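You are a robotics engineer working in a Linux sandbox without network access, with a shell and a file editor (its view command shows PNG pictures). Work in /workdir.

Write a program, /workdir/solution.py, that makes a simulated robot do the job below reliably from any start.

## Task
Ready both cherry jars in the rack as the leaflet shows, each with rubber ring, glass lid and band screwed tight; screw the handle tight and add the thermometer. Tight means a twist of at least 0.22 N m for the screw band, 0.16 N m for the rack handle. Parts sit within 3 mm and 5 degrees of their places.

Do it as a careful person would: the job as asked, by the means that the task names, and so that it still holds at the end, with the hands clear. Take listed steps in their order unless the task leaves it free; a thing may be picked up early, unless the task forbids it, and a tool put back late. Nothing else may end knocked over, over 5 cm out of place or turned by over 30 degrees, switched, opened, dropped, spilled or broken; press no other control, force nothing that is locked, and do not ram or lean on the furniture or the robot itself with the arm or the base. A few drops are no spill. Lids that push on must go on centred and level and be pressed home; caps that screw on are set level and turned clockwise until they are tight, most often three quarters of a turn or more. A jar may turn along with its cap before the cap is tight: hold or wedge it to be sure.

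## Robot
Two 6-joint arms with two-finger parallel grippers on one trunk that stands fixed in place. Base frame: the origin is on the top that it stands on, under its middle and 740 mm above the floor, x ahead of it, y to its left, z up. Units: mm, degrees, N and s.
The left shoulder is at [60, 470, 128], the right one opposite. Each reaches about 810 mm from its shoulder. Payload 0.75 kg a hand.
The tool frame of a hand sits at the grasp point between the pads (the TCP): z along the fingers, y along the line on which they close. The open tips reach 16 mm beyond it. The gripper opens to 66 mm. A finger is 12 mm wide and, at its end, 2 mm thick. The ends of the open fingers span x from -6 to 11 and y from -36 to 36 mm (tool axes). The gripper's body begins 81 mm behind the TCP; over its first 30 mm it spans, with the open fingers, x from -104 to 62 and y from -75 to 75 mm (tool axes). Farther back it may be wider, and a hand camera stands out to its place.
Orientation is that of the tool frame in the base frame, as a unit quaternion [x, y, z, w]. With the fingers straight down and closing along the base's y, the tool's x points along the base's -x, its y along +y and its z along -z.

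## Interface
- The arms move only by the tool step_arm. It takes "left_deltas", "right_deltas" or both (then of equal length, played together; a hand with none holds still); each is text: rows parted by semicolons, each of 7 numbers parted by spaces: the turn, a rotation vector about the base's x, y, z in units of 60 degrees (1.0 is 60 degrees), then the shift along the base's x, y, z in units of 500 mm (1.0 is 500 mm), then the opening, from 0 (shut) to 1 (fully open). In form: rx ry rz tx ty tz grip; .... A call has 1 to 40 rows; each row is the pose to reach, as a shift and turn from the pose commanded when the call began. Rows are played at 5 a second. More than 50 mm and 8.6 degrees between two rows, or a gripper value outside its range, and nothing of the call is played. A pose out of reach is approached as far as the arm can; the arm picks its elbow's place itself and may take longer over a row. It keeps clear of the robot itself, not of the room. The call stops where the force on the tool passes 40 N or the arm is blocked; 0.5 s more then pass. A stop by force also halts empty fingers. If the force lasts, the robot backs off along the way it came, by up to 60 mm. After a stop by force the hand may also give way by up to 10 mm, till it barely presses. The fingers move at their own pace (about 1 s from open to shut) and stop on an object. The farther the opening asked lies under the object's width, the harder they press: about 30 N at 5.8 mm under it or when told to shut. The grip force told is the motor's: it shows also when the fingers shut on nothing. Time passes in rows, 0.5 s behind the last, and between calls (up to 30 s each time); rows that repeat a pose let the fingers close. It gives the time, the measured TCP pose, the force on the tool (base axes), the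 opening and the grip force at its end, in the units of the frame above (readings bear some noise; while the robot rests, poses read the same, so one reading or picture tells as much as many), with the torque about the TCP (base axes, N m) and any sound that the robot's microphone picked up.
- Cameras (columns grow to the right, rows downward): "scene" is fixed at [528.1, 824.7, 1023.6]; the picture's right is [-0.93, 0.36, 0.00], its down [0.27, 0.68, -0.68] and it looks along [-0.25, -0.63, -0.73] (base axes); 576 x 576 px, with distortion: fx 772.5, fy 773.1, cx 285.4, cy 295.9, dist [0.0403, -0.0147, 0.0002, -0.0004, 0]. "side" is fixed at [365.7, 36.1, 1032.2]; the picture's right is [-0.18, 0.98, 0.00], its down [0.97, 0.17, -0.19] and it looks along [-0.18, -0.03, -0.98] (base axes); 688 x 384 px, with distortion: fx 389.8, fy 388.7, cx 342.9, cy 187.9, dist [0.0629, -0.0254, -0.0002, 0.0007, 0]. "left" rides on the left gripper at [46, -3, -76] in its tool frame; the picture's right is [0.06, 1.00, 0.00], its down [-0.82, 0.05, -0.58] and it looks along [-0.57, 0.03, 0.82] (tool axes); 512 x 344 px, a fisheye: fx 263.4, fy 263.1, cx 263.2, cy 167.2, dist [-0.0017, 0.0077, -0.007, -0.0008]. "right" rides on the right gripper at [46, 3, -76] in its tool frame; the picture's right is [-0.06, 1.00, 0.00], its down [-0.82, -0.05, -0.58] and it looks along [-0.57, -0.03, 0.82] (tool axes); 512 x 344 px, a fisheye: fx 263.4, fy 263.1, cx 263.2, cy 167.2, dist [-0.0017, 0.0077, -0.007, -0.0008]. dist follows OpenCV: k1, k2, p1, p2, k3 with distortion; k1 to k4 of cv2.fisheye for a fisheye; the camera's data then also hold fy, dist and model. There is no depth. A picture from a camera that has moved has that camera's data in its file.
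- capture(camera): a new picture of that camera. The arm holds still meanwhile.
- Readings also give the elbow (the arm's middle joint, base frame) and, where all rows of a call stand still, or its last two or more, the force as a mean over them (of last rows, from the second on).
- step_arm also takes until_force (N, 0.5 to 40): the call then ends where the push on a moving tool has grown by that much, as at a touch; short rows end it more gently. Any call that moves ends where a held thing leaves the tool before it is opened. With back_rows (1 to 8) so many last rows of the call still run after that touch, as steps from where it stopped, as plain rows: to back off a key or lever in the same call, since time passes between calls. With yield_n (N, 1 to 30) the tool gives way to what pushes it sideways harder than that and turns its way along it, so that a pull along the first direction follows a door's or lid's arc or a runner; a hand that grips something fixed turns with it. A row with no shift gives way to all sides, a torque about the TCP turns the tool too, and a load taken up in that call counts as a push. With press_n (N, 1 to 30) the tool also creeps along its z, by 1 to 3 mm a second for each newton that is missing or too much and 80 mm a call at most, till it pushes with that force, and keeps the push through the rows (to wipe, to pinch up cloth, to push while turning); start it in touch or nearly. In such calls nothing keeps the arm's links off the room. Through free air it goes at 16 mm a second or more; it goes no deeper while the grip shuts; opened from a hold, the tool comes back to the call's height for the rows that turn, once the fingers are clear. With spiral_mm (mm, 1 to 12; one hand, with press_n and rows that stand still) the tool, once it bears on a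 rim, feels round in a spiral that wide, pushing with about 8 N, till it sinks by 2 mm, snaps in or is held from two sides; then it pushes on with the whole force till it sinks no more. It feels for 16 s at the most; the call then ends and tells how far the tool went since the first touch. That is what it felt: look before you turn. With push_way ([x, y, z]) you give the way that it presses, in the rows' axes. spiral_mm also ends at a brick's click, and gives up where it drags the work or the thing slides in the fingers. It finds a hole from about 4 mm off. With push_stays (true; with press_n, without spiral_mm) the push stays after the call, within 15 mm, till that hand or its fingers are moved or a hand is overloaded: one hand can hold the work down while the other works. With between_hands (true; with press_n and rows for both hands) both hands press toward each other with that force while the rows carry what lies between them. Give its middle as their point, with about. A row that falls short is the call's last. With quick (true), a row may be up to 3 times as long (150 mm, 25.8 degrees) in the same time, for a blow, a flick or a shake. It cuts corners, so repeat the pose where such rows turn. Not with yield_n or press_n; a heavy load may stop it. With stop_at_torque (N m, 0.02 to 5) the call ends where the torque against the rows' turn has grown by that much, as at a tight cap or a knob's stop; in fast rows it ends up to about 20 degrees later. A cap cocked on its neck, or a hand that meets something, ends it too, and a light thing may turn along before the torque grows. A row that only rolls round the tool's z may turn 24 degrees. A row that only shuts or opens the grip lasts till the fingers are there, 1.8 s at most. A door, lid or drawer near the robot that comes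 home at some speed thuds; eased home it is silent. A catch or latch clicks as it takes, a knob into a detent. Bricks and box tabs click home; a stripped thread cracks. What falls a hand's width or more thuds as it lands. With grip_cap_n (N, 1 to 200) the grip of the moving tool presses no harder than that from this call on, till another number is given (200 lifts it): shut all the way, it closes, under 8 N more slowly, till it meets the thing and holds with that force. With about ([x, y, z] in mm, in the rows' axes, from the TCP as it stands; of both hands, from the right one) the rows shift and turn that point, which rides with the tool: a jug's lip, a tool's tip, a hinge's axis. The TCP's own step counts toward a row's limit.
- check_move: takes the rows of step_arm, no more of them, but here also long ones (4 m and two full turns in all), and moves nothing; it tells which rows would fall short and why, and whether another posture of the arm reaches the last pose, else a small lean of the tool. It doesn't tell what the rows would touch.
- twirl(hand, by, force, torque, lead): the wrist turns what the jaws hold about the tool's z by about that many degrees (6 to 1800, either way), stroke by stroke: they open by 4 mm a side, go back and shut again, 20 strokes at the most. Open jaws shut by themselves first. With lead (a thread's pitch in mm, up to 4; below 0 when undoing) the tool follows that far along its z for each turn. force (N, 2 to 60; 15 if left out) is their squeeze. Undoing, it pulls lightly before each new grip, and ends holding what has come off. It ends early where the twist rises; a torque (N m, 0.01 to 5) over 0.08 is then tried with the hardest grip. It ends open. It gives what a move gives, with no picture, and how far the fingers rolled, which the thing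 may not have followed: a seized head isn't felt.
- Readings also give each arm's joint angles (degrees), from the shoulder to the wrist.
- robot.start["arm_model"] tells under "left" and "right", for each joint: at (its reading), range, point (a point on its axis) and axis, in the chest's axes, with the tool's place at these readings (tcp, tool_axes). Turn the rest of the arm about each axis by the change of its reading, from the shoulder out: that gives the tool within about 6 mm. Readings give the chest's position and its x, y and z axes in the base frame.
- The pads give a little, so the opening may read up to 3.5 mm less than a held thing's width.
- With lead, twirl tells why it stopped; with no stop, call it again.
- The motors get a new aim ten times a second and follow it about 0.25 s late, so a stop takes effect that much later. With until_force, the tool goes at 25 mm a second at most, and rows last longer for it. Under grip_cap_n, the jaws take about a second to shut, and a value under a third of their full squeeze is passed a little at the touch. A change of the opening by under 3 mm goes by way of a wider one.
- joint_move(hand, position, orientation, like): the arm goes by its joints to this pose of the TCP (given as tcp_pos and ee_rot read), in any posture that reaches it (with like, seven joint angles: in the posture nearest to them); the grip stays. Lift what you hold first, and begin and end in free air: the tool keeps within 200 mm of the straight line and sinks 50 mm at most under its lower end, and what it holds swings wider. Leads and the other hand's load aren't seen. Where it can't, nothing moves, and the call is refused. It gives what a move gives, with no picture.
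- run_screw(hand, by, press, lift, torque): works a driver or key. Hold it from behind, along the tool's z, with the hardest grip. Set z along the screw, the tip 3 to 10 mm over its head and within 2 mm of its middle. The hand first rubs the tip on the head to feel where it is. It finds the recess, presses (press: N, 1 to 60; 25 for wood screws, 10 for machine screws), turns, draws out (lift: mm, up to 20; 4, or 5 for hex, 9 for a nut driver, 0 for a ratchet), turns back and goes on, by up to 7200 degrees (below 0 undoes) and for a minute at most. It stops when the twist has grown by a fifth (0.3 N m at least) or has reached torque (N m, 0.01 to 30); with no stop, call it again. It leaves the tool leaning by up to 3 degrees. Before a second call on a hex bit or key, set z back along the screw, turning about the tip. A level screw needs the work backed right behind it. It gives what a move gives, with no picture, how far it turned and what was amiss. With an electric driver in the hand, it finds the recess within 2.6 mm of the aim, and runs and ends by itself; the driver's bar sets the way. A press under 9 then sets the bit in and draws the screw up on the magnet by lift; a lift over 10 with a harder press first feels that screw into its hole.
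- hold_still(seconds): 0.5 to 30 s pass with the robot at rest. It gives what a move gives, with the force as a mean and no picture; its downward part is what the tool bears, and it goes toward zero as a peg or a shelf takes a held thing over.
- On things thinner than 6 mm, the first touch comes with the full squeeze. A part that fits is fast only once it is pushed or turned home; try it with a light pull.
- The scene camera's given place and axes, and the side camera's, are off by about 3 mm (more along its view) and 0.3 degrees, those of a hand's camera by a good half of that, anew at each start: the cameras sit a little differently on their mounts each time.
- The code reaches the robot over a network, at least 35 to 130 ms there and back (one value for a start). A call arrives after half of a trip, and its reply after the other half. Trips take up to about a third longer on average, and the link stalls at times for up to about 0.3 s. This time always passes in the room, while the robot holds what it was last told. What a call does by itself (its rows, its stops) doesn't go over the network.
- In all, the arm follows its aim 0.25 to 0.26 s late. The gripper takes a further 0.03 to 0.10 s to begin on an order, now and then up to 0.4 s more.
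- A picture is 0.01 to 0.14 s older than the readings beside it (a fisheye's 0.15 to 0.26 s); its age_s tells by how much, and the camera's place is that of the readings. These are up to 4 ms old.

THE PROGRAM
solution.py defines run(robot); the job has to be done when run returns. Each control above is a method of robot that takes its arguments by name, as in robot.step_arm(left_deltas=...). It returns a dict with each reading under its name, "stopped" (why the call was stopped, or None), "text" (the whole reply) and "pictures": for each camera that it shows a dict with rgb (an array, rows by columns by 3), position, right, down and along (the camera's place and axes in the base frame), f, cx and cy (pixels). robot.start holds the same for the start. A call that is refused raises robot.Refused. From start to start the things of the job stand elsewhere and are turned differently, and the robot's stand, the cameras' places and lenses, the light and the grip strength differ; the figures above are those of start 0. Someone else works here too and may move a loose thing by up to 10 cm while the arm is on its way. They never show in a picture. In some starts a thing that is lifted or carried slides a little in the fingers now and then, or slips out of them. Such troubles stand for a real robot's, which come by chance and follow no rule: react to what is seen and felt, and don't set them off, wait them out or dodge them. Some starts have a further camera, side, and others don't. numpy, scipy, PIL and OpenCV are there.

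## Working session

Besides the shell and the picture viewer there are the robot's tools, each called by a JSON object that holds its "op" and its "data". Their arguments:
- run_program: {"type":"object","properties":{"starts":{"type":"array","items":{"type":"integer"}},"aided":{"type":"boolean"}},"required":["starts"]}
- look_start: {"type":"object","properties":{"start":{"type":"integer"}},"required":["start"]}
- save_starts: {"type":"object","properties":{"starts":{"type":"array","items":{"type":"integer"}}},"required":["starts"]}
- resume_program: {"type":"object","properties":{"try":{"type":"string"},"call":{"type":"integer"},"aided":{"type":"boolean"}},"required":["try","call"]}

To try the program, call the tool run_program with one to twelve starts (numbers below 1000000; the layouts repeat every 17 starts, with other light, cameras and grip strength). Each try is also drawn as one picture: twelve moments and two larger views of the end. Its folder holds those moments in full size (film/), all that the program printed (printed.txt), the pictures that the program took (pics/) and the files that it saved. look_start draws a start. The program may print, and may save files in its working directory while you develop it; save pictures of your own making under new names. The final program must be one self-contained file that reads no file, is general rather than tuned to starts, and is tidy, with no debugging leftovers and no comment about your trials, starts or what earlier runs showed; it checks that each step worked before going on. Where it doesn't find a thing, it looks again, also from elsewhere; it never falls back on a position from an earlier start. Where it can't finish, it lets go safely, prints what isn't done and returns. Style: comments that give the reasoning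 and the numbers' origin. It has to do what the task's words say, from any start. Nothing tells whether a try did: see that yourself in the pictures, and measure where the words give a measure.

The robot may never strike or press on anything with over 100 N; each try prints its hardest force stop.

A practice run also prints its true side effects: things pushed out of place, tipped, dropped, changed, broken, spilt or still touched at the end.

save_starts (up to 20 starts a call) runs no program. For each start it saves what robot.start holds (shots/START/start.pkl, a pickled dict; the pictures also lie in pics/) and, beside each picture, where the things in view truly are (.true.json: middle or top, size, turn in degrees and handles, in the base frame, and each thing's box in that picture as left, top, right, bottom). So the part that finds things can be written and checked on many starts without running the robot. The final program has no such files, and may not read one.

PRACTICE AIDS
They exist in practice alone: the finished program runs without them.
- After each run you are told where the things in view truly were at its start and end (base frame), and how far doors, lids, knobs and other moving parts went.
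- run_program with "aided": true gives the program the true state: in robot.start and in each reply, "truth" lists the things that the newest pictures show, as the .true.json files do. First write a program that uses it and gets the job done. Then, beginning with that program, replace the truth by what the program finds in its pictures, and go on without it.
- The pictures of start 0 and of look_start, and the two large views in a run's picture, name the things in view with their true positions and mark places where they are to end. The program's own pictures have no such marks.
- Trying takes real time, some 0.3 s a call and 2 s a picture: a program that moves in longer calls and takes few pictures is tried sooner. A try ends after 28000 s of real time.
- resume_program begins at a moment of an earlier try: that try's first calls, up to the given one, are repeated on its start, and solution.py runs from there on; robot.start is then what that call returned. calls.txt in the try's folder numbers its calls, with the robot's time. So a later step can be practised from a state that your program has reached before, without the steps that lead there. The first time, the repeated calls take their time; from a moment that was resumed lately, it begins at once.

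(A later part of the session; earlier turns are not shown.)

```bash
cd /workdir && cat src/f_plan.py src/dev_log.py src/g_place.py
```

```text
# ---------------------------------------------------------------- room to move

SAFE_HEIGHT = 215.0   # an empty hand's TCP at this height clears the tallest part by 30 mm
AMPLE = 16.0          # more clearance than this is no better
# The gripper's body (tool frame; least and greatest x, y, z): the fingers' rail, and across
# it the camera and the paddle opposite. The task gives their spans.
BODY = np.array([[[-40, -75, -129], [40, 75, -81]], [[0, -25, -155], [62, 25, -70]], [[-104, -40, -135], [0, 40, -81]]])
WRIST_RADIUS = 45.0
FOREARM_RADIUS = 32.0


def shell(foot, radius, height, axis=UP):
    """Points on the wall and the top of a cylinder, as an obstacle."""
    ring = radius * ROUND[::3] @ swing(UP, axis).T
    wall = [foot + h * axis + ring for h in np.linspace(0, height, int(height / 20) + 2)[1:]]
    return np.vstack(wall + [foot + height * axis + share * ring[::2] for share in (0.2, 0.6)])


def stand(arms):
    """The robot's own stand: the leaning post in the middle, and each arm's foot and motor box."""
    origin = np.zeros(3)
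    shells = [shell(origin, 45, 55), shell(origin, 28, 95), shell(85 * UP, 20, 420, unit(np.array([-0.33, 0, 1])))]
    for arm in arms:
        foot = at_height(arm.shoulder, 0)
        shells += [shell(foot, 100, 20), shell(foot, 62, 150), shell(foot - [110, 0, 0], 55, 80)]
    return np.vstack(shells)


def leaflet(side):
    """The room to leave for the leaflet, a card 265 mm tall that leans back by 36 degrees. It
    stands beyond the parts, on the side (1: ahead, -1: behind) that the rack's tube is not on."""
    return np.array([[152 + side * (200 + 0.73 * z), y, z] for y in range(-330, 331, 30) for z in range(0, 276, 25)])


def arm_shell(arm, p, axes, opening):
    """Points on a hand and its forearm, as an obstacle to the other arm."""
    points = [shell(-130 * UP, WRIST_RADIUS, 120, -UP)]
    for low, high in BODY:
        grid = np.stack(np.meshgrid(*[np.linspace(a, b, int((b - a) / 20) + 2) for a, b in zip(low, high)]), -1).reshape(-1, 3)
        points.append(grid[((grid == low) | (grid == high)).any(1)])
    for back in np.arange(0, 100, 15):
        half = 8.5 + min(0.2 * back, 9)
        points.append([[2.5 + x, side * (opening / 2 + y), TIP - back]
                       for x in (-half, half) for y in (0, 3 + 0.45 * back) for side in (1, -1)])
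    wrist, forearm = arm.forearm(p, axes)
    return np.vstack([p + np.vstack(points) @ axes.T, shell(wrist, FOREARM_RADIUS, STRETCHED / 2, -forearm)])


def clearance(arm, poses, opening, load, cloud):
    """Least gap between the obstacle points and the forearm, hand and load, over these poses."""
    wrist, forearm = (np.array(column)[:, None] for column in zip(*(arm.forearm(*pose) for pose in poses)))
    behind = np.clip(((wrist - cloud) * forearm).sum(2, keepdims=True), 0, STRETCHED / 2)
    gap = np.linalg.norm(wrist - behind * forearm - cloud, axis=2).min() - FOREARM_RADIUS
    p, axes = (np.array(column) for column in zip(*poses))
    v = ((cloud - p[:, None]) @ axes).reshape(-1, 3)
    v = v[(np.hypot(v[:, 0], v[:, 1]) < 150) & (v[:, 2] > -290)]
    x, y, z = v.T
    back, beside = TIP - z, abs(y) - opening / 2
    # Each solid is given by its distances beyond its faces.
    solids = [(abs(x - 2.5) - 8.5 - np.minimum(0.2 * back, 9), -beside, 0.9 * (beside - 3 - 0.45 * back), -back, back - 100),
              (np.hypot(x, y) - WRIST_RADIUS, abs(z + 190) - 60)]
    solids += [np.maximum(low - v, v - high).T for low, high in BODY]
    if load:
        along = (v - load.foot) @ load.axis
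        across = np.linalg.norm(np.cross(v - load.foot, load.axis), axis=1)
        solids.append((across - load.kind.radius, -along, along - load.kind.height))
    return min(np.max(faces, axis=0).min(initial=gap) for faces in solids)


def best_stance(arm, point, way, lean, opening, cloud, headings=None):
    """The tool axes that leave the most room for work at `point`, or None. `way(axes)` gives
    the poses that the work takes; the camera looks from the last one."""
    outward = bearing(point - arm.shoulder)
    best, best_merit = None, -np.inf
    for heading in outward + np.arange(-150, 151, 10) * DEG if headings is None else headings:
        axes = pointing(heading, lean)
        poses = way(axes)
        if all(arm.reaches(*pose) for pose in poses):
            gap = clearance(arm, poses, opening, None, cloud)
            sight = np.linspace(poses[-1][0] + poses[-1][1] @ arm.mount, point, 30)[:-2]
            # Near its natural heading the arm is best calibrated and quickest.
            merit = min(gap, np.linalg.norm(sight[:, None] - cloud, axis=2).min() - 3, AMPLE) - 1.5 * abs(wrap(heading - outward))
            if gap > 2 and merit > best_merit:
                best, best_merit = axes, merit
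    return best


def crossing(arm, corners, axes0, axes1, height, pace):
    """Poses for each leg of a way over these corners, no lower than `height` where the arm
    gets that high. The wrist rolls evenly, and never through its stop."""
    first, last = (np.array([arm.roll_for(p, axes), lean_of(axes), np.arcsin(axes[2, 1])])
                   for p, axes in ((corners[0], axes0), (corners[-1], axes1)))
    lengths = np.array([apart(a, b) + 1e-3 for a, b in zip(corners, corners[1:])])
    marks = np.r_[0, np.cumsum(lengths)] / lengths.sum()
    legs = []
    for a, b, begin, end in zip(corners, corners[1:], marks, marks[1:]):
        turn = (end - begin) * abs(last - first).sum()
        legs.append([])
        for t in np.r_[0, eased(max(np.linalg.norm(b - a) / pace, turn / (8 * DEG)))]:
            p, share = a + t * (b - a), begin + t * (end - begin)
            roll, lean, bank = first + share * (last - first)
            axes = pointing(bearing(p - arm.shoulder) + roll, lean, bank)
            z = max(height, np.interp(share, (0, 1), (corners[0][2], corners[-1][2])))
            legs[-1].append((at_height(p, min(z, arm.ceiling(p, axes))), axes))
    return legs


def route(arm, p, axes, cloud, pace, least_height):
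    """The shortest way to a pose that leaves ample room: up, across (round one corner if need
    be) and down. Gives the poses of the legs across."""
    here, axes0 = arm.pose()
    middle = (here + p) / 2
    detours = [[]] + [[at_height(centre + radius * way, middle[2])] for way in ROUND[::6]
                      for centre, radius in ((p, 90), (here, 90), (middle, 60), (middle, 150))]
    options = [(sum(map(apart, [here] + via, via + [p])) + 80 * len(via) + sum(max(height - end[2], 0) for end in (here, p)), via, height)
               for via in detours for height in np.arange(max(least_height, min(here[2], p[2])), 400, 20)]
    # No way can have more room than its ends have. A hand that is hemmed in may still rise.
    ends = [clearance(arm, [end], arm.opening, arm.load, cloud) for end in ((here + 20 * UP, axes0), (p, axes))]
    enough = min(AMPLE, min(ends) - 1)
    best, best_gap = None, min(3.0, enough - 1)
    for _, via, height in sorted(options, key=lambda option: option[0]):
        legs = crossing(arm, [here] + via + [p], axes0, axes, height, pace)
        poses = sum(legs, [])
        # The hand may start a little beyond what is planned as its reach.
        if not all(arm.reaches(*pose) for pose in poses if apart(pose[0], here) > 25):
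            continue
        plumb = [(at_height(end, z), end_axes) for end, end_axes, top in ((here, axes0, poses[0][0]), (p, axes, poses[-1][0]))
                 for z in np.arange(end[2] + 20, top[2], 30)]
        gap = clearance(arm, poses + plumb, arm.opening, arm.load, cloud)
        if gap > best_gap:
            best, best_gap = legs, gap + 1
            if gap >= enough:
                break
    if best is None:
        raise Trouble("the %s arm finds no free way" % arm.side)
    return best


def travel(arm, p, axes, cloud, least_height=0.0):
    # An open jar is carried slowly, so that the juice does not slop.
    pace = 16.0 if arm.load and arm.load.kind is JAR else 28.0
    here, axes0 = arm.pose()
    if apart(here, p) < 12 and np.linalg.norm(turn_of(axes @ axes0.T)) < 15 * DEG:
        return arm.go(p, axes, 6.0)
    legs = route(arm, p, axes, cloud, pace, least_height)
    if legs[0][0][0][2] > here[2] + 3:
        arm.go(*legs[0][0], 0.6 * pace)
    for leg in legs:
        arm.follow(leg[1:])
    if abs(legs[-1][-1][0][2] - p[2]) > 1:
        arm.go(p, axes, 0.6 * pace)

# ---------------------------------------------------------------- DEV ONLY
import pickle, sys, os, time, traceback
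np.set_printoptions(precision=2, suppress=True, linewidth=250)
LOG = []
TRUTH = []
_F = open('dev.txt', 'w') if os.path.basename(os.getcwd()) != 'workdir' else sys.stdout
NAMES = {'jar': 'open jar of cherries', 'thermometer': 'bottling thermometer'}
def dbg(*a):
    print(len(LOG) - 1, *[round(float(x), 2) if isinstance(x, (float, np.floating)) else x for x in a], file=_F, flush=True)
def _truth(kind, p):
    T = [t for t in TRUTH if t['name'] == NAMES.get(kind.name, kind.name)]
    return min(T, key=lambda t: apart(t['centre'], p), default=None)
def truth_of(kind, p):
    t = _truth(kind, p)
    return t and (t['centre'], t['foot_top_z'], t['tilt'], t['yaw'])
def off_truth(part):
    t = _truth(part.kind, part.foot)
    return t and ('off', np.round(part.at(part.kind.height / 2) - t['centre'], 1), t['foot_top_z'], 'tilt', t['tilt'])
def show_truth():
    return ' | '.join('%s %s y%s t%s' % (t['name'][-6:], [int(v) for v in t['centre']], t['yaw'], t['tilt']) for t in TRUTH if abs(t['centre'][1]) < 190 and t['name'] not in ('leaflet', 'handle holder', 'ring board'))
class Logged:
    def __init__(s, r):
        s.r = r; s.start = r.start; s.Refused = r.Refused; LOG.append(('start', {}, r.start)); TRUTH[:] = r.start.get('truth') or []
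    def __getattr__(s, n):
        def f(**k):
            o = getattr(s.r, n)(**k); LOG.append((n, k, o))
            if o.get('truth'): TRUTH[:] = o['truth']
            if 'text' in o and 'chest axes' in o['text']:
                extra = [l for l in o['text'].split('\n') if not l.startswith(('t:', 'left_', 'right_', 'chest ', 'left joints', 'right joints'))]
                if extra or o['stopped']: dbg('TEXT', o['stopped'], extra)
            return o
        return f
STATE = {}
def dump():
    pickle.dump(LOG, open('log.pkl', 'wb'))
    job = STATE.get('job')
    if job: pickle.dump(({a.side: a.errors for a in job.arms}, job.rack), open('cal.pkl', 'wb'))
CHECK = {}
def checkpoint(job, name):
    dbg('#####', name, 't', next((o['t'] for n, k, o in LOG[::-1] if 't' in o), 0))
    CHECK[len(LOG) - 1] = pickle.dumps(dict(name=name, rack=job.rack, arms=[(a.errors, a.lead, a.asked_opening) for a in job.arms], fixtures=job.fixtures, boards=job.boards,
        loose=[(p.kind.name, p.foot, p.support) for p in job.loose], parts=[[k.name for k in p.parts] for p in job.places]))
    if _F is not sys.stdout: pickle.dump(CHECK, open('check.pkl', 'wb'))


# ---------------------------------------------------------------- the workplace

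# Where things may stand (x0, y0, x1, y1): between the arms' feet and within their reach.
TABLE = (-130, -460, 430, 460)
# Viewpoints over an arm's half of the table (x, distance from the middle): the first ones
# cover it, the further ones look into its corners and behind tall things.
VIEWPOINTS = [(270, 110), (280, 230), (170, 320), (60, 240), (170, 170)]
FURTHER_VIEWPOINTS = [(330, 330), (330, 170), (170, 60), (0, 200), (0, 300), (170, 240)]


class Place:
    """A place on the rack (in the rack's frame), and the parts fitted there so far."""

    def __init__(self, name, spot, mark=None):
        self.name, self.spot, self.parts, self.own_mark = name, np.array(spot, float), [], mark
        self.sunk = 0.0     # how far the top part has been screwed down

    @property
    def mark(self):
        """What shows the place best. An empty cup has only its holes."""
        if not self.parts:
            return self.own_mark
        return RINGED_JAR if self.parts[-1] in (RING, LID) else self.parts[-1]


def plainly_shows(view, part):
    """Whether a part that stood there could not be overlooked in this view."""
    rim = part.top + 1.2 * part.kind.radius * ROUND
    return apart(view.p, part.top) < 0.7 * (view.p - part.top)[2] and view.shows(view.project(rim)).mean() > 0.8


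def around(p, reach):
    return max(p[0] - reach, TABLE[0]), max(p[1] - reach, TABLE[1]), min(p[0] + reach, TABLE[2]), min(p[1] + reach, TABLE[3])


class Workplace:
    """What is known about the rack and the parts, and the looking that keeps it up to date."""

    def __init__(self, robot):
        self.arms = [Arm(robot, "left"), Arm(robot, "right")]
        self.fixtures, self.boards = [stand(self.arms)], []
        self.rack = None
        self.cups = [Place("first cup", (CUP_SPACING, 0, 0)), Place("second cup", (-CUP_SPACING, 0, 0))]
        self.stud, self.tube = Place("stud", (0, 0, 0), STUD), Place("tube", (0, -43.3, 0), TUBE)
        self.places = self.cups + [self.stud, self.tube]
        self.loose = []     # parts seen beside the rack; their support adds up over the views
        self.views, self.sightings, self.mounts = [], [], {}

    def seated(self, place, kind):
        """A part of this kind as it belongs at a place."""
        return Part(kind, on_rack(self.rack, place.spot) + (kind.seat - place.sunk * (kind is place.mark)) * UP)

    def still_needed(self, kind):
        used = [place.parts.count(kind) for place in self.places] + [arm.load.kind is kind for arm in self.arms if arm.load]
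        return kind.count - sum(used)

    def waiting(self, kind):
        """The best attested loose parts of a kind, as many as are still needed."""
        parts = sorted((part for part in self.loose if part.kind is kind), key=lambda part: -part.support)
        return parts[:self.still_needed(kind)]

    def missing(self):
        return [kind for kind in KINDS if len(self.waiting(kind)) < self.still_needed(kind)]

    def obstacles(self, but=None):
        """Points on everything that stands about, but for one loose part or place."""
        shells = list(self.fixtures)
        parts = [part for kind in KINDS for part in self.waiting(kind) if part is not but]
        if self.rack is not None:
            shells += [shell(on_rack(self.rack, cup.spot), 36, 28) for cup in self.cups if cup is not but]
            for place in self.places:
                if place is not but:
                    parts += [self.seated(place, kind) for kind in place.parts + [TUBE] * (place is self.tube)]
        return np.vstack(shells + [shell(part.foot, part.kind.radius, part.kind.height, part.axis) for part in parts])

    def move(self, arm, p, axes, least_height=0.0):
        """Bring a hand to a pose. The other one leaves the middle of the table, unless it holds a jar."""
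        other = self.arms[arm is self.arms[0]]
        if not other.holding:
            self.park(other)
        self.steer(arm, p, axes, least_height)

    def steer(self, arm, p, axes, least_height):
        other = self.arms[arm is self.arms[0]]
        travel(arm, p, axes, np.vstack([self.obstacles(), arm_shell(other, *other.pose(), other.opening)]), least_height)

    def park(self, arm):
        p = np.array([260, 450 * arm.sign, 260.0])
        if apart(arm.pose()[0], p) > 30:
            self.steer(arm, p, pointing(0), SAFE_HEIGHT)

    def in_rack(self, part):
        x, y, _ = abs((part.foot - at_height(self.rack, 0)) @ spin(UP * self.rack[2]))
        return x < 108 and y < 56

    def notice(self, view):
        """Bring the list of loose parts up to date from a view."""
        area = around(view.p + 50 * flat(heading_of(view.tool)), 220)
        for kind in filter(self.still_needed, KINDS):
            seen = [part for part in spot(view, kind, area) if not self.in_rack(part)]
            for old in [part for part in self.loose if part.kind is kind]:
                new = min(seen, key=lambda part: apart(part.foot, old.foot), default=None)
                if new and apart(new.foot, old.foot) < 25:
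                    seen.remove(new)
                    old.foot, old.support = new.foot, min(old.support + new.support, 2.5)
                elif plainly_shows(view, old):
                    old.support *= 0.25
            self.loose += seen
        self.loose = [part for part in self.loose if part.support > 0.2]

    def survey(self, arm, viewpoints, until=None):
        """Look down from high over each viewpoint, or only until a kind is no longer missing."""
        for x, out in viewpoints:
            axes = pointing(-arm.sign * 90 * DEG, -15 * DEG)
            p = np.array([x, out * arm.sign, 245.0])
            if until and until not in self.missing():
                return
            if arm.reaches(p, axes) and clearance(arm, [(p, axes)], FULL_OPEN, None, self.obstacles()) > AMPLE:
                self.move(arm, p, axes, SAFE_HEIGHT)
                self.notice(arm.look())

    def sight_rack(self, arm, plan, least_height):
        """Take calibration pictures of the rack's holes. The plan's rows: turn from the arm's
        natural heading, lean, the camera's height, how far the rack lies off the plumb line."""
        for turn, lean, height, slant in plan:
            target = np.array([170.0, 0, 0]) if self.rack is None else at_height(self.rack, 0)
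            heading = bearing(target - arm.shoulder) + turn * DEG
            axes = pointing(heading, lean * DEG)
            p = target + height * (UP - np.tan(slant * DEG) * flat(heading)) - axes @ arm.mount
            if not arm.reaches(p, axes) or clearance(arm, [(p, axes)], FULL_OPEN, None, self.obstacles()) < AMPLE:
                dbg('skip', turn, p)
                continue
            self.move(arm, p, axes, least_height)
            view = arm.look()
            self.views.append(view)
            if arm not in self.mounts:
                self.mounts[arm] = fit_mount(arm, [view])
            match = match_holes(view, self.rack)
            dbg(arm.side, p, match and (match[0], len(match[1])))
            if match:
                self.rack = match[0] if self.rack is None else self.rack
                self.sightings.append((view, *match[1:]))
        self.mounts[arm] = fit_mount(arm, [view for view in self.views if view.arm is arm])
        self.refit()

    def refit(self):
        """Calibrate, leaving out sightings that the others contradict."""
        while self.sightings:
            self.rack, errors = calibrate(self.arms, self.mounts, self.sightings, self.rack)
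            dbg('rack', self.rack[:2], self.rack[2] / DEG, np.array(errors))
            if max(errors) < 1.2:
                break
            del self.sightings[int(np.argmax(errors))]

    def find_tube(self):
        """Turn the rack's frame, and the holes' numbers with it, so that the tube is on its right."""
        for view, _, _ in self.sightings:
            view.place()
        votes = [sum(has_colour(Part(TUBE, on_rack(self.rack, side * self.tube.spot)), view) for view, _, _ in self.sightings)
                 for side in (1, -1)]
        dbg('tube', votes)
        if votes[1] > votes[0]:
            self.rack = self.rack + [0, 0, np.pi]
            opposite = np.linalg.norm((HOLES[:, None] + HOLES)[..., :2], axis=2).argmin(1)
            self.sightings = [(view, opposite[numbers], pixels) for view, numbers, pixels in self.sightings]

    def get_bearings(self):
        """Calibrate both arms and find the parts: first from over everything, then from closer."""
        for arm in self.arms:
            self.park(arm)
        for arm in self.arms:
            self.sight_rack(arm, [(0, 5, 310, 30), (-70, 10, 295, 22), (-30, -5, 300, 18), (0, 20, 290, 38),
                                  (30, -5, 300, 18), (70, 10, 295, 22)], SAFE_HEIGHT)
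            if self.rack is None:
                raise Trouble("the rack is not to be seen")
            self.survey(arm, VIEWPOINTS)
        self.find_tube()
        self.fixtures.append(leaflet(np.sign(-np.sin(self.rack[2]))))
        for kind in KINDS:
            for arm in self.arms:
                self.survey(arm, FURTHER_VIEWPOINTS, kind)
        # The block that handle and thermometer stand in, and the board that the rings lie on.
        self.fixtures += [shell(at_height(part.foot, 0), 42, 40) for part in self.waiting(HANDLE) + self.waiting(THERMOMETER)]
        self.boards = [shell(at_height(part.foot, 0), 48, 17) for part in self.waiting(RING)]
        for arm in self.arms[::-1]:
            self.sight_rack(arm, [(-60, 5, 240, 20), (-20, 15, 210, 30), (0, 0, 220, 15), (20, 15, 210, 30), (60, 5, 240, 20)], 0)
        for part in self.loose: dbg(part.kind.name, part.foot, part.support, off_truth(part))

    def locate(self, view, place, behind=None):
        """The foot of a place's axis as this view shows it, or None. `behind` a held part,
        only a look close to where the place should be can be trusted."""
        guess, mark = on_rack(self.rack, place.spot), place.mark
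        if mark is None:
            match = holes_near(view, self.rack, 8)
            dbg('locate holes', match and (len(match[0]), match[2]))
            return guess + match[2] if match else None
        if mark is STUD:
            # Little shows of the stud, so let the tube beside it tell where to look.
            tube = self.locate(view, self.tube, behind)
            if tube is None:
                return None
            guess += tube - on_rack(self.rack, self.tube.spot)
            part = measure(Part(STUD, guess), [view], shift=(1, 1, 0.05), windows=(3, 2, 2), behind=behind)
            dbg('locate stud', part.foot - guess, part.support)
            return part.foot if part.support > 0.4 else guess
        # The arm knows its height over the rack to half a millimetre.
        height = mark.seat - place.sunk
        part = measure(Part(mark, guess + height * UP), [view], shift=(4, 4, 1 if place.sunk else 0.4),
                       windows=(4, 2, 2) if behind else (9, 4, 2, 2), behind=behind)
        dbg('locate', mark.name, part.foot - guess - height * UP, part.support, off_truth(part))
        if part.support < 0.55 and not behind:
            part = next(iter(spot(view, mark, around(guess, 25), height)), part)
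            dbg('   again', part.foot - guess - height * UP, part.support)
        return part.foot - height * UP if part.support >= 0.55 and (behind or has_colour(part, view)) else None

    def adopt(self, place, found):
        """Take the rack to stand where a hand has just seen one of its places."""
        if found is not None:
            self.rack = self.rack + at_height(found - on_rack(self.rack, place.spot), 0)
        return found is not None

    def sight(self, arm, place, p, axes):
        """Look at a place from this pose, and from higher ones if need be."""
        for higher in (0, 20, 40):
            self.move(arm, *arm.raised(p, axes, higher))
            if self.adopt(place, self.locate(arm.look(), place)):
                return
        raise Trouble("the %s is not where it was" % place.name)
```

```bash
cd /workdir && cat src/h_job.py src/z_devrun.py src/x10.py; cat dev/build.sh; cat dev/ed.py; ls dev runs
```

```text
# ---------------------------------------------------------------- the job

HOVER = 11.0            # a part is lined up this far over what it goes onto
LAST_BIT = 8.0          # the fingers feel their way down this much of a grasp
# Sideways offsets to try, one after the other, when a part does not go in.
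SEARCH = [np.zeros(3)] * 2 + list(1.1 * ROUND[[0, 24, 12, 36]]) + list(2 * ROUND[[6, 30, 18, 42, 0, 24, 12, 36]])
# The holding hand takes the jar's body from the side with this point of its pads, at this
# height: its camera then clears the table, and its paddle the hand that screws.
HOLD_POINT, HOLD_HEIGHT, STAND_OFF = np.array([2.5, 0, 9]), 69.0, 36.0
# A thread's pitch and length (mm), and the torque readings at which it is tight enough and at
# which to stop: the task's twist, the wrist's friction of up to 0.05 N m, and a margin.
Thread = namedtuple("Thread", "pitch length enough aim")
THREADS = {BAND.name: Thread(4.2, 6.5, 0.27, 0.33), HANDLE.name: Thread(1.25, 6, 0.2, 0.24)}


def hold_for(kind, lean):
    """A part of this kind as a hand with this lean holds it, in the tool frame."""
    axis = UP @ pointing(0, lean)
    return Part(kind, kind.pinch - kind.waist * axis, axis)


def opening_for(kind, room):
    """The opening that leaves this much room on each side of a part."""
    return min(kind.width + 2 * room, FULL_OPEN)


def over(kind):
    """How far over its grip the hand has to be for the fingertips to clear a part."""
    return kind.height - kind.waist + TIP - kind.pinch[2] + 12


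def pose_over(arm, part, axes, height):
    """The pose from which the fingers come down round a part, to grip it with these axes."""
    pinch, last = np.array(part.kind.pinch), min(height, LAST_BIT)
    return arm.raised(*arm.above(part.at(part.kind.waist) - axes @ pinch, axes, pinch, last), height - last)


def pose_with(arm, load, foot, axes, height):
    """The pose from which a held part comes down by `height`, to stand at `foot` with these tool axes."""
    return arm.above(foot - axes @ load.foot, axes, load.foot, height)


class Job(Workplace):
    """The leaflet's steps."""

    def stance_for(self, arm, part, lean, headings=None):
        """The tool's axes for picking a part up with this lean, or None."""
        return best_stance(arm, part.top, lambda axes: [pose_over(arm, part, axes, height) for height in (0, 30, 60)],
                           lean, opening_for(part.kind, 12), self.obstacles(part), headings)

    def choose(self, kind, place):
        """An arm, the part that it is to take, and the tool's axes at the place. The part has
        to stay upright, so the hand leans the same at both ends, no more than the reach demands."""
        seat, cloud = self.seated(place, kind).foot, self.obstacles(place)
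        pairs = sorted(((arm, part) for arm in self.arms for part in self.waiting(kind)),
                       key=lambda pair: apart(pair[0].shoulder, pair[1].foot) - 200 * pair[1].support)
        for lean in np.arange(0, 41, 2) * DEG:
            load, heights = hold_for(kind, lean), (0, kind.entry / 2, kind.entry + HOVER)
            for arm, part in pairs:
                axes = best_stance(arm, seat + kind.entry * UP, lambda axes: [pose_with(arm, load, seat, axes, h) for h in heights],
                                   lean, opening_for(kind, 6), cloud)
                if axes is not None and self.stance_for(arm, part, lean) is not None:
                    return arm, part, axes
        raise Trouble("no %s is within reach" % kind.name)

    def pick(self, arm, part, lean):
        """Look closely at a loose part and take it."""
        kind, before = part.kind, part.foot
        axes = self.stance_for(arm, part, lean)
        dbg('pick', kind.name, part.foot, 'heading %.0f' % (heading_of(axes) / DEG))
        self.move(arm, *pose_over(arm, part, axes, over(kind) + 60))
        view = arm.look()
        self.notice(view)
        axes = None
        if kind is RING:    # the fingers have to come down beside the board's ribs
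            axes = self.stance_for(arm, part, lean, across_ribs(view, part) + np.add.outer([-90, 90], np.arange(-30, 31, 10)).ravel() * DEG)
        if axes is None:
            axes = self.stance_for(arm, part, lean)
        if part not in self.waiting(kind) or apart(part.foot, before) > 20 or axes is None:
            raise Trouble("the %s has been moved" % kind.name)
        self.move(arm, *pose_over(arm, part, axes, over(kind)))
        view = arm.look()
        found = measure(part, [view], shift=(5, 5, 2.5))
        dbg('close', found.foot, found.foot - part.foot, found.support, off_truth(found))
        if found.support < 0.5 or not has_colour(found, view):
            self.loose.remove(part)
            self.notice(view)
            raise Trouble("the %s has been moved" % kind.name)
        self.grasp(arm, found, axes, 12)
        self.loose.remove(part)
        arm.origin = found, arm.pose()[1]
        self.lift(arm, found)

    def grasp(self, arm, part, axes, room):
        """Come down round a part and grip it."""
        kind = part.kind
        pinch, waist = np.array(kind.pinch), part.at(kind.waist)
        arm.asked_opening = opening_for(kind, room)
        if apart(arm.where(pinch), waist) > 4:
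            arm.go(*pose_over(arm, part, axes, (arm.where(pinch) - waist)[2] - 2), 4.0)
        arm.go(*pose_over(arm, part, axes, LAST_BIT), 6.0)
        arm.lower(pinch, waist)
        if arm.where(pinch)[2] > waist[2] + 2.5:
            raise Trouble("the fingers do not get down round the %s" % kind.name)
        arm.grip(0, grip_cap_n=kind.squeeze)
        arm.rest(2)
        dbg('gripped', arm.opening, arm.where(pinch) - waist, 'turn', turn_of(arm.pose()[1] @ axes.T) / DEG)
        if abs(arm.opening - kind.width) > 4:
            raise Trouble("the fingers missed the %s" % kind.name)

    def lift(self, arm, part):
        """Lift a gripped part clear. The pads have centred it and set it square to them."""
        kind, part = part.kind, part.into(*arm.pose())
        axis = unit(part.axis * [1, 0, 1])
        arm.load = Part(kind, part.at(kind.waist) * [1, 0, 1] - kind.waist * axis, axis)
        arm.rise(45 if kind.stem else 25, 8.0)

    def check_load(self, arm, view):
        """Measure how the part sits in the fingers now. It may have slid or swung between the pads."""
        kind, best = arm.load.kind, None
        if abs(arm.opening - kind.width) > 5:
            raise Trouble("the %s slipped out of the fingers" % kind.name)
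        for slide, pivot in [(0, 0), (4, 0), (-4, 0), (0, 3), (0, -3), (0, 7), (0, -7), (8, 0), (0, 14), (0, -14)]:
            axis = spin([0, pivot * DEG, 0]) @ arm.load.axis
            guess = Part(kind, arm.load.at(kind.waist - slide) - kind.waist * axis, axis).out_of(view.tcp, view.tool)
            part = measure(guess, [view], shift=(2, 2, 2), tilt=(3 if kind is RING else 1.5 if kind.stem else 0.5) * DEG,
                           walls=kind.walls + kind.stem)
            if best is None or part.support > best.support + 0.08:
                best = part
            if best.support > 0.7:
                break
        new = best.into(view.tcp, view.tool)
        dbg('in hand', new.foot, new.foot - arm.load.foot, 'top', new.top - arm.load.top, 'tilt', best.tilt / DEG, best.support, off_truth(best))
        if best.support < 0.3:
            raise Trouble("the %s sits badly in the fingers" % kind.name)
        arm.load = new
        return best

    def insert(self, arm, place, axes):
        """Set the held part onto its seat."""
        kind, planned = arm.load.kind, axes

        def aim():
            goal = self.seated(place, kind).foot + kind.drop * UP + offset
            return goal, pose_with(arm, arm.load, goal, axes, kind.entry + HOVER - kind.drop)

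        for offset in SEARCH:
            self.move(arm, *aim()[1])
            view = arm.look()
            part = self.check_load(arm, view)
            # Part and place in one picture: the arm's errors drop out. A long part hides its place.
            if kind.height < 50:
                self.adopt(place, self.locate(view, place, part))
            axes = swing(axes @ arm.load.axis, UP) @ axes
            goal, hover = aim()
            if angle_between(axes[:, 2], planned[:, 2]) > 9 * DEG:
                raise Trouble("the %s has swung in the fingers" % kind.name)
            if angle_between(hover[1][:, 2], view.tool[:, 2]) > 2 * DEG or apart(part.foot, goal) > 4:
                arm.go(*hover, 4.0)
            arm.lower(arm.load.foot, goal, kind.entry - kind.drop, 0.45)
            dbg('inserted', kind.name, arm.where(arm.load.foot) - goal, truth_of(kind, goal))
            if arm.where(arm.load.foot)[2] < goal[2] + 4:
                part = self.check_load(arm, arm.look())
                # A part that has caught on one side has swung instead of going in.
                highest = part.foot[2] + kind.radius * np.sin(part.tilt) - goal[2]
                dbg('highest', highest, part.foot - goal)
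                if highest < min(kind.entry - kind.drop - 1.5, 6) and apart(part.foot, goal) < 5:
                    return
        raise Trouble("the %s does not go into its place" % kind.name)

    def let_go(self, arm, kind):
        arm.load = None
        arm.grip(opening_for(kind, 6))
        arm.rise(over(kind) + 2, 6.0)
        arm.grip(FULL_OPEN)

    def put_back(self, arm):
        """Return the held part to where it was taken."""
        (origin, axes), kind = arm.origin, arm.load.kind
        # A long part goes back into its hole in the block, and slides down the last 20 mm of it.
        # A short one that has swung lands on its edge and falls flat.
        gate, drop = (14, 20) if kind.stem else (0, 1 + kind.radius * np.sin(angle_between(axes @ arm.load.axis, UP)))
        for offset in SEARCH:
            goal = origin.foot + offset + drop * UP
            self.move(arm, *pose_with(arm, arm.load, goal, axes, gate + HOVER))
            if arm.lower(arm.load.foot, goal, gate) or not kind.stem:
                break
        self.let_go(arm, kind)
        self.loose.append(Part(kind, origin.foot, support=2.0))

    def sits_well(self, view, place, kind):
        """Whether a part that has just been let go is level and on its seat."""
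        guess = self.seated(place, kind)
        part = measure(guess, [view], shift=(2, 2, 1), tilt=2 * DEG, walls=kind.walls[:1] if kind is RING else None)
        dbg('SITS', kind.name, part.foot - guess.foot, 'tilt', part.tilt / DEG, part.support, has_colour(part, view), off_truth(part))
        return True

    def recover(self, arm):
        """After a mishap, get clear, and empty the hand."""
        arm.rest(5)
        if arm.load and abs(arm.opening - arm.load.kind.width) > 5:
            arm.load = None
        if not arm.load:
            arm.grip(FULL_OPEN)
        arm.rise(40, 8.0)
        if arm.load:
            self.put_back(arm)

    def fit(self, kind, place):
        """Bring a part of this kind to a place."""
        arm = None
        for _ in range(6):
            try:
                for viewpoints in (VIEWPOINTS, FURTHER_VIEWPOINTS):
                    for looker in sorted(self.arms, key=lambda looker: looker is not arm):
                        self.survey(looker, viewpoints, kind)
                arm, part, axes = self.choose(kind, place)
                dbg('=====', kind.name, place.name, arm.side, heading_of(axes) / DEG, lean_of(axes) / DEG)
                self.sight(arm, place, *pose_with(arm, hold_for(kind, lean_of(axes)), self.seated(place, kind).foot, axes, kind.entry + HOVER))
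                self.pick(arm, part, lean_of(axes))
                self.insert(arm, place, axes)
                if kind is HANDLE:      # it would not stand before its thread has caught
                    for _ in range(3):
                        arm.wind(arm.load.foot, 12 * DEG, 0)
                self.let_go(arm, kind)
                if self.sits_well(arm.look(), place, kind):
                    place.parts.append(kind)
                    return
            except Trouble as trouble:
                dbg('TROUBLE', trouble, show_truth())
                if arm:
                    self.recover(arm)
        raise Trouble("the %s could not be fitted" % kind.name)

    def stroke_for(self, arm, part, cloud):
        """The clockwise stroke on a part that leaves the most room, and among those the longest:
        (merit, clearance, the tool's axes every 10 degrees of it). The hand leans only if it must."""
        kind = part.kind
        for lean in np.arange(0, 31, 3) * DEG:
            way = [pointing(bearing(part.foot - arm.shoulder) + turn * DEG, lean) for turn in range(140, -141, -10)]
            poses = [[pose_over(arm, part, axes, height) for height in (-6, 12)] for axes in way]
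            gaps = [min(clearance(arm, pair, opening_for(kind, 6), None, cloud), 12) if all(arm.reaches(*pose) for pose in pair) else -99
                    for pair in poses]
            merit, first, last = max((min(gaps[a:b]) + 0.15 * (b - a), a, b) for a in range(len(way)) for b in range(a + 7, len(way) + 1))
            if merit > -50:
                break
        return merit - 0.5 * lean / DEG, min(gaps[first:last]), way[first:last]

    def plan_hold(self, cup):
        """The arm that holds the jar and its axes, the arm that screws and its stroke."""
        band, cloud, plans = self.seated(cup, BAND), np.vstack([self.obstacles(cup)] + self.boards), []
        for holder, screwer in (self.arms, self.arms[::-1]):
            holds = []
            for lean in (84 * DEG, 78 * DEG):
                for heading in np.arange(0, 360, 6) * DEG:
                    axes = pointing(heading, lean)
                    p = at_height(band.foot, HOLD_HEIGHT) - axes @ HOLD_POINT
                    back = p - STAND_OFF * flat(heading)
                    way = [(p, axes), (back, axes), (back + 50 * UP, axes), (back + 100 * UP, axes)]
                    if all(holder.reaches(*pose) for pose in way):
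                        holds.append((clearance(holder, way, FULL_OPEN, None, cloud), p, axes))
            for gap, p, axes in sorted(holds, key=lambda hold: -min(hold[0], 25) - 60 * lean_of(hold[2]))[:12]:
                merit, room, stroke = self.stroke_for(screwer, band, np.vstack([cloud, arm_shell(holder, p, axes, 58)]))
                if min(gap, room) > 2:
                    plans.append((merit + min(gap - room, 0) + 0.1 * min(gap, 25), holder, axes, screwer, stroke))
        if not plans:
            raise Trouble("no hand gets at the jar in the %s to hold it" % cup.name)
        merit, holder, axes, screwer, stroke = max(plans, key=lambda plan: plan[0])
        dbg('===== hold', holder.side, 'merit %.0f heading %.0f lean %.0f roll %.0f' % (merit, heading_of(axes) / DEG, lean_of(axes) / DEG, holder.roll_for(band.foot, axes) / DEG),
            screwer.side, 'roll %.0f lean %.0f stroke %d' % (screwer.roll_for(band.foot, stroke[0]) / DEG, lean_of(stroke[0]) / DEG, 10 * len(stroke) - 10))
        return holder, axes, screwer, stroke

    def hold_jar(self, arm, cup, axes):
        """Take the jar's body from the side."""
        p = on_rack(self.rack, cup.spot) + HOLD_HEIGHT * UP - axes @ HOLD_POINT
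        back = STAND_OFF * flat(heading_of(axes))
        self.move(arm, p - back + 10 * UP, axes, 170)
        arm.go(p - back, axes, 5.0)
        arm.holding = True
        arm.go(p - back / 2, axes, 5.0)
        arm.go(p, axes, 5.0)
        arm.grip(0, grip_cap_n=200)
        arm.rest(2)
        dbg('holds', arm.opening, arm.pose()[0] - p, arm.force)
        if abs(arm.opening - 2 * JAR.radius) > 4:
            raise Trouble("the fingers missed the jar")

    def release_jar(self, arm):
        arm.grip(FULL_OPEN)
        p, axes = arm.pose()
        arm.go(p - (STAND_OFF + 4) * flat(heading_of(axes)), axes, 5.0)
        arm.holding = False

    def screw(self, arm, place, stroke):
        """Turn the top part of a place clockwise, stroke by stroke, until it is tight."""
        kind = place.parts[-1]
        thread, pinch, span = THREADS[kind.name], np.array(kind.pinch), (len(stroke) - 1) * 10 * DEG
        self.sight(arm, place, *pose_over(arm, self.seated(place, kind), stroke[0], over(kind)))
        twists = []
        for _ in range(int(1.6 * 2 * np.pi * thread.length / thread.pitch / span) + 3):
            self.grasp(arm, self.seated(place, kind), stroke[0], 6)
            turned, twist = 0.0, 0.0
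            while turned < span - 1 * DEG and twist < thread.aim:
                # The twist rises by 0.03 N m a degree at the end, so the steps get short.
                step = min(span - turned, (12 if twist < 0.13 else 4) * DEG)
                arm.wind(pinch, step, thread.pitch)
                turned, twist = turned + step, arm.twist()
                if twist > thread.enough - 0.06:
                    twist = arm.twist(4)
                dbg('  wind %.0f twist %.2f' % (turned / DEG, twist), arm.force, arm.opening, arm.where(pinch) - self.seated(place, kind).at(kind.waist))
            twists.append(twist)
            place.sunk = min(place.sunk + thread.pitch * turned / (2 * np.pi), thread.length)
            # Where the pads slip before the aim is reached, two strokes that were enough will do.
            if twist >= thread.aim or len(twists) > 1 and min(twists[-2:]) >= thread.enough:
                self.let_go(arm, kind)
                dbg('TIGHT', np.array(twists), place.sunk, self.adopt(place, self.locate(arm.look(), place)), show_truth())
                return
            arm.grip(opening_for(kind, 6))
            part = self.seated(place, kind)
            arm.follow([pose_over(arm, part, axes, min(4 + 4 * k, 14)) for k, axes in enumerate(stroke[::-1])])
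            self.adopt(place, self.locate(arm.look(), place))
            dbg('stroke', show_truth())
        self.let_go(arm, kind)
        raise Trouble("the %s does not get tight" % kind.name)

    def tighten_band(self, cup):
        holder, axes, screwer, stroke = self.plan_hold(cup)
        self.hold_jar(holder, cup, axes)
        try:
            self.screw(screwer, cup, stroke)
        finally:
            self.park(screwer)
            self.release_jar(holder)

    def tighten_handle(self):
        handle = self.seated(self.stud, HANDLE)
        arm = min(self.arms, key=lambda arm: apart(arm.shoulder, handle.foot))
        _, gap, stroke = self.stroke_for(arm, handle, self.obstacles(self.stud))
        dbg('===== handle', arm.side, gap, lean_of(stroke[0]) / DEG, len(stroke))
        self.screw(arm, self.stud, stroke)

    def steps(self):
        """The leaflet's steps in their order: (what is to be done, how)."""
        yield "finding the rack and the parts", self.get_bearings, ()
        for kind in (JAR, RING, LID, BAND):
            # The far cup first, so that nothing has to pass over the near one's stack.
            source = np.mean([part.foot for part in self.waiting(kind)] or [np.zeros(3)], axis=0)
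            for cup in sorted(self.cups, key=lambda cup: -apart(on_rack(self.rack, cup.spot), source)):
                yield "the %s at the %s" % (kind.name, cup.name), self.fit, (kind, cup)
        for cup in self.cups:
            yield "tightening the band at the %s" % cup.name, self.tighten_band, (cup,)
        yield "the handle", self.fit, (HANDLE, self.stud)
        yield "tightening the handle", self.tighten_handle, ()
        yield "the thermometer", self.fit, (THERMOMETER, self.tube)


def run(robot):
    robot = Logged(robot)
    try:
        job = STATE['job'] = Job(robot)
        for name, step, arguments in job.steps():
            checkpoint(job, name)
            try:
                step(*arguments)
            except Trouble as trouble:
                print('FAILED', name, trouble); dbg('FAILED', name, trouble)
                if not name.startswith('tight'): break
        for arm in job.arms: job.park(arm)
        dbg('END', show_truth())
    except Exception:
        traceback.print_exc()
    finally:
        dump()


def run(robot):
    robot = Logged(robot)
    try:
        job = STATE['job'] = Job(robot)
        job.get_bearings()
        checkpoint(job, 'exp')
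        LIFT = Job.lift
        def lift(self, arm, part):
            LIFT(self, arm, part)
            if STATE.get(part.kind.name): return
            STATE[part.kind.name] = 1
            self.check_load(arm, arm.look())
            other = self.arms[arm is self.arms[0]]
            axes = pointing(-arm.sign * 90 * DEG, lean_of(arm.pose()[1]))
            foot = np.array([330, 60. * arm.sign, 80])
            self.move(arm, foot - axes @ arm.load.foot, axes)
            self.check_load(arm, arm.look())
            oa = pointing(arm.sign * 70 * DEG, 84 * DEG)
            for back, up in ((75, 15), (75, 60)):
                cam = foot + up * UP - back * flat(heading_of(oa)) + 40 * UP
                p = cam - oa @ other.mount
                p = foot + (up - 20) * UP - (back - 35) * flat(heading_of(oa))
                try:
                    self.steer(other, p - 40 * flat(heading_of(oa)), oa, 0); other.go(p, oa, 6); other.look()
                    dbg('side view', arm.load.out_of(*arm.pose()).foot, arm.load.out_of(*arm.pose()).axis)
                    other.go(p - 60 * flat(heading_of(oa)), oa, 6)
                except Trouble as t: dbg(t)
        Job.lift = lift
        for name, step, arguments in (("the handle", job.fit, (HANDLE, job.stud)), ("tightening the handle", job.tighten_handle, ()), ("the thermometer", job.fit, (THERMOMETER, job.tube))):
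            checkpoint(job, name)
            try:
                step(*arguments)
            except Trouble as trouble:
                print('FAILED', name, trouble); dbg('FAILED', name, trouble)
        for arm in job.arms: job.park(arm)
        dbg('END', show_truth())
    except Exception:
        traceback.print_exc()
    finally:
        dump()
#!/bin/bash
cd /workdir && cat src/{a_head,b_arm,c_view,d_calib,e_parts,f_plan,dev_log,g_place,h_job,${1:-z_devrun}}.py > solution.py && python3 -m py_compile solution.py
def sub(path, old, new):
    path='/workdir/src/'+path; s = open(path).read()
    assert s.count(old) == 1, (path, old, s.count(old))
    open(path, 'w').write(s.replace(old, new))
def between(path, a, b, new):
    path='/workdir/src/'+path; s = open(path).read(); i = s.index(a); j = s.index(b, i) if b else len(s)
    open(path, 'w').write(s[:i] + new + s[j:])
dev:
an5.py
ba1.py
ba2.py
ba3.py
ba4.py
base0.py
base1.py
bore.pkl
bore.py
build.sh
c4.py
c5.py
cal2.pkl
cal3.pkl
cal9.pkl
cam.py
crop.py
ed.py
edge.py
fake.py
fing.py
fr.py
fr2.py
fr3.py
fz.py
g2.py
g3.py
gj.py
grid.py
hold.py
hold2.py
holes.py
jt.py
kin.py
lay.py
lib.py
plot.py
sets.pkl
sh.py
stiff.py
t1.py
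t2.py
t3.py
t4.py
t5.py
t6.py
t7.py
t8.py
tg.py
th.py
track.py
track2.py
track3.py
track4.py
track5.py
tv.py

runs:
002_start12
003_start0
004_start2
004_start3
004_start9
005_start2
005_start9
006_start2
007_start2
008_start3
009_start2
010_start2
011_start2
012_start0
012_start14
012_start16
012_start6
013_start14
013_start16
013_start6
014_start14
015_start0
015_start10
015_start11
015_start13
015_start14
015_start15
015_start16
015_start2
015_start4
015_start5
015_start7
015_start9
016_start2
017_start2
018_start2
019_start15
019_start2
```

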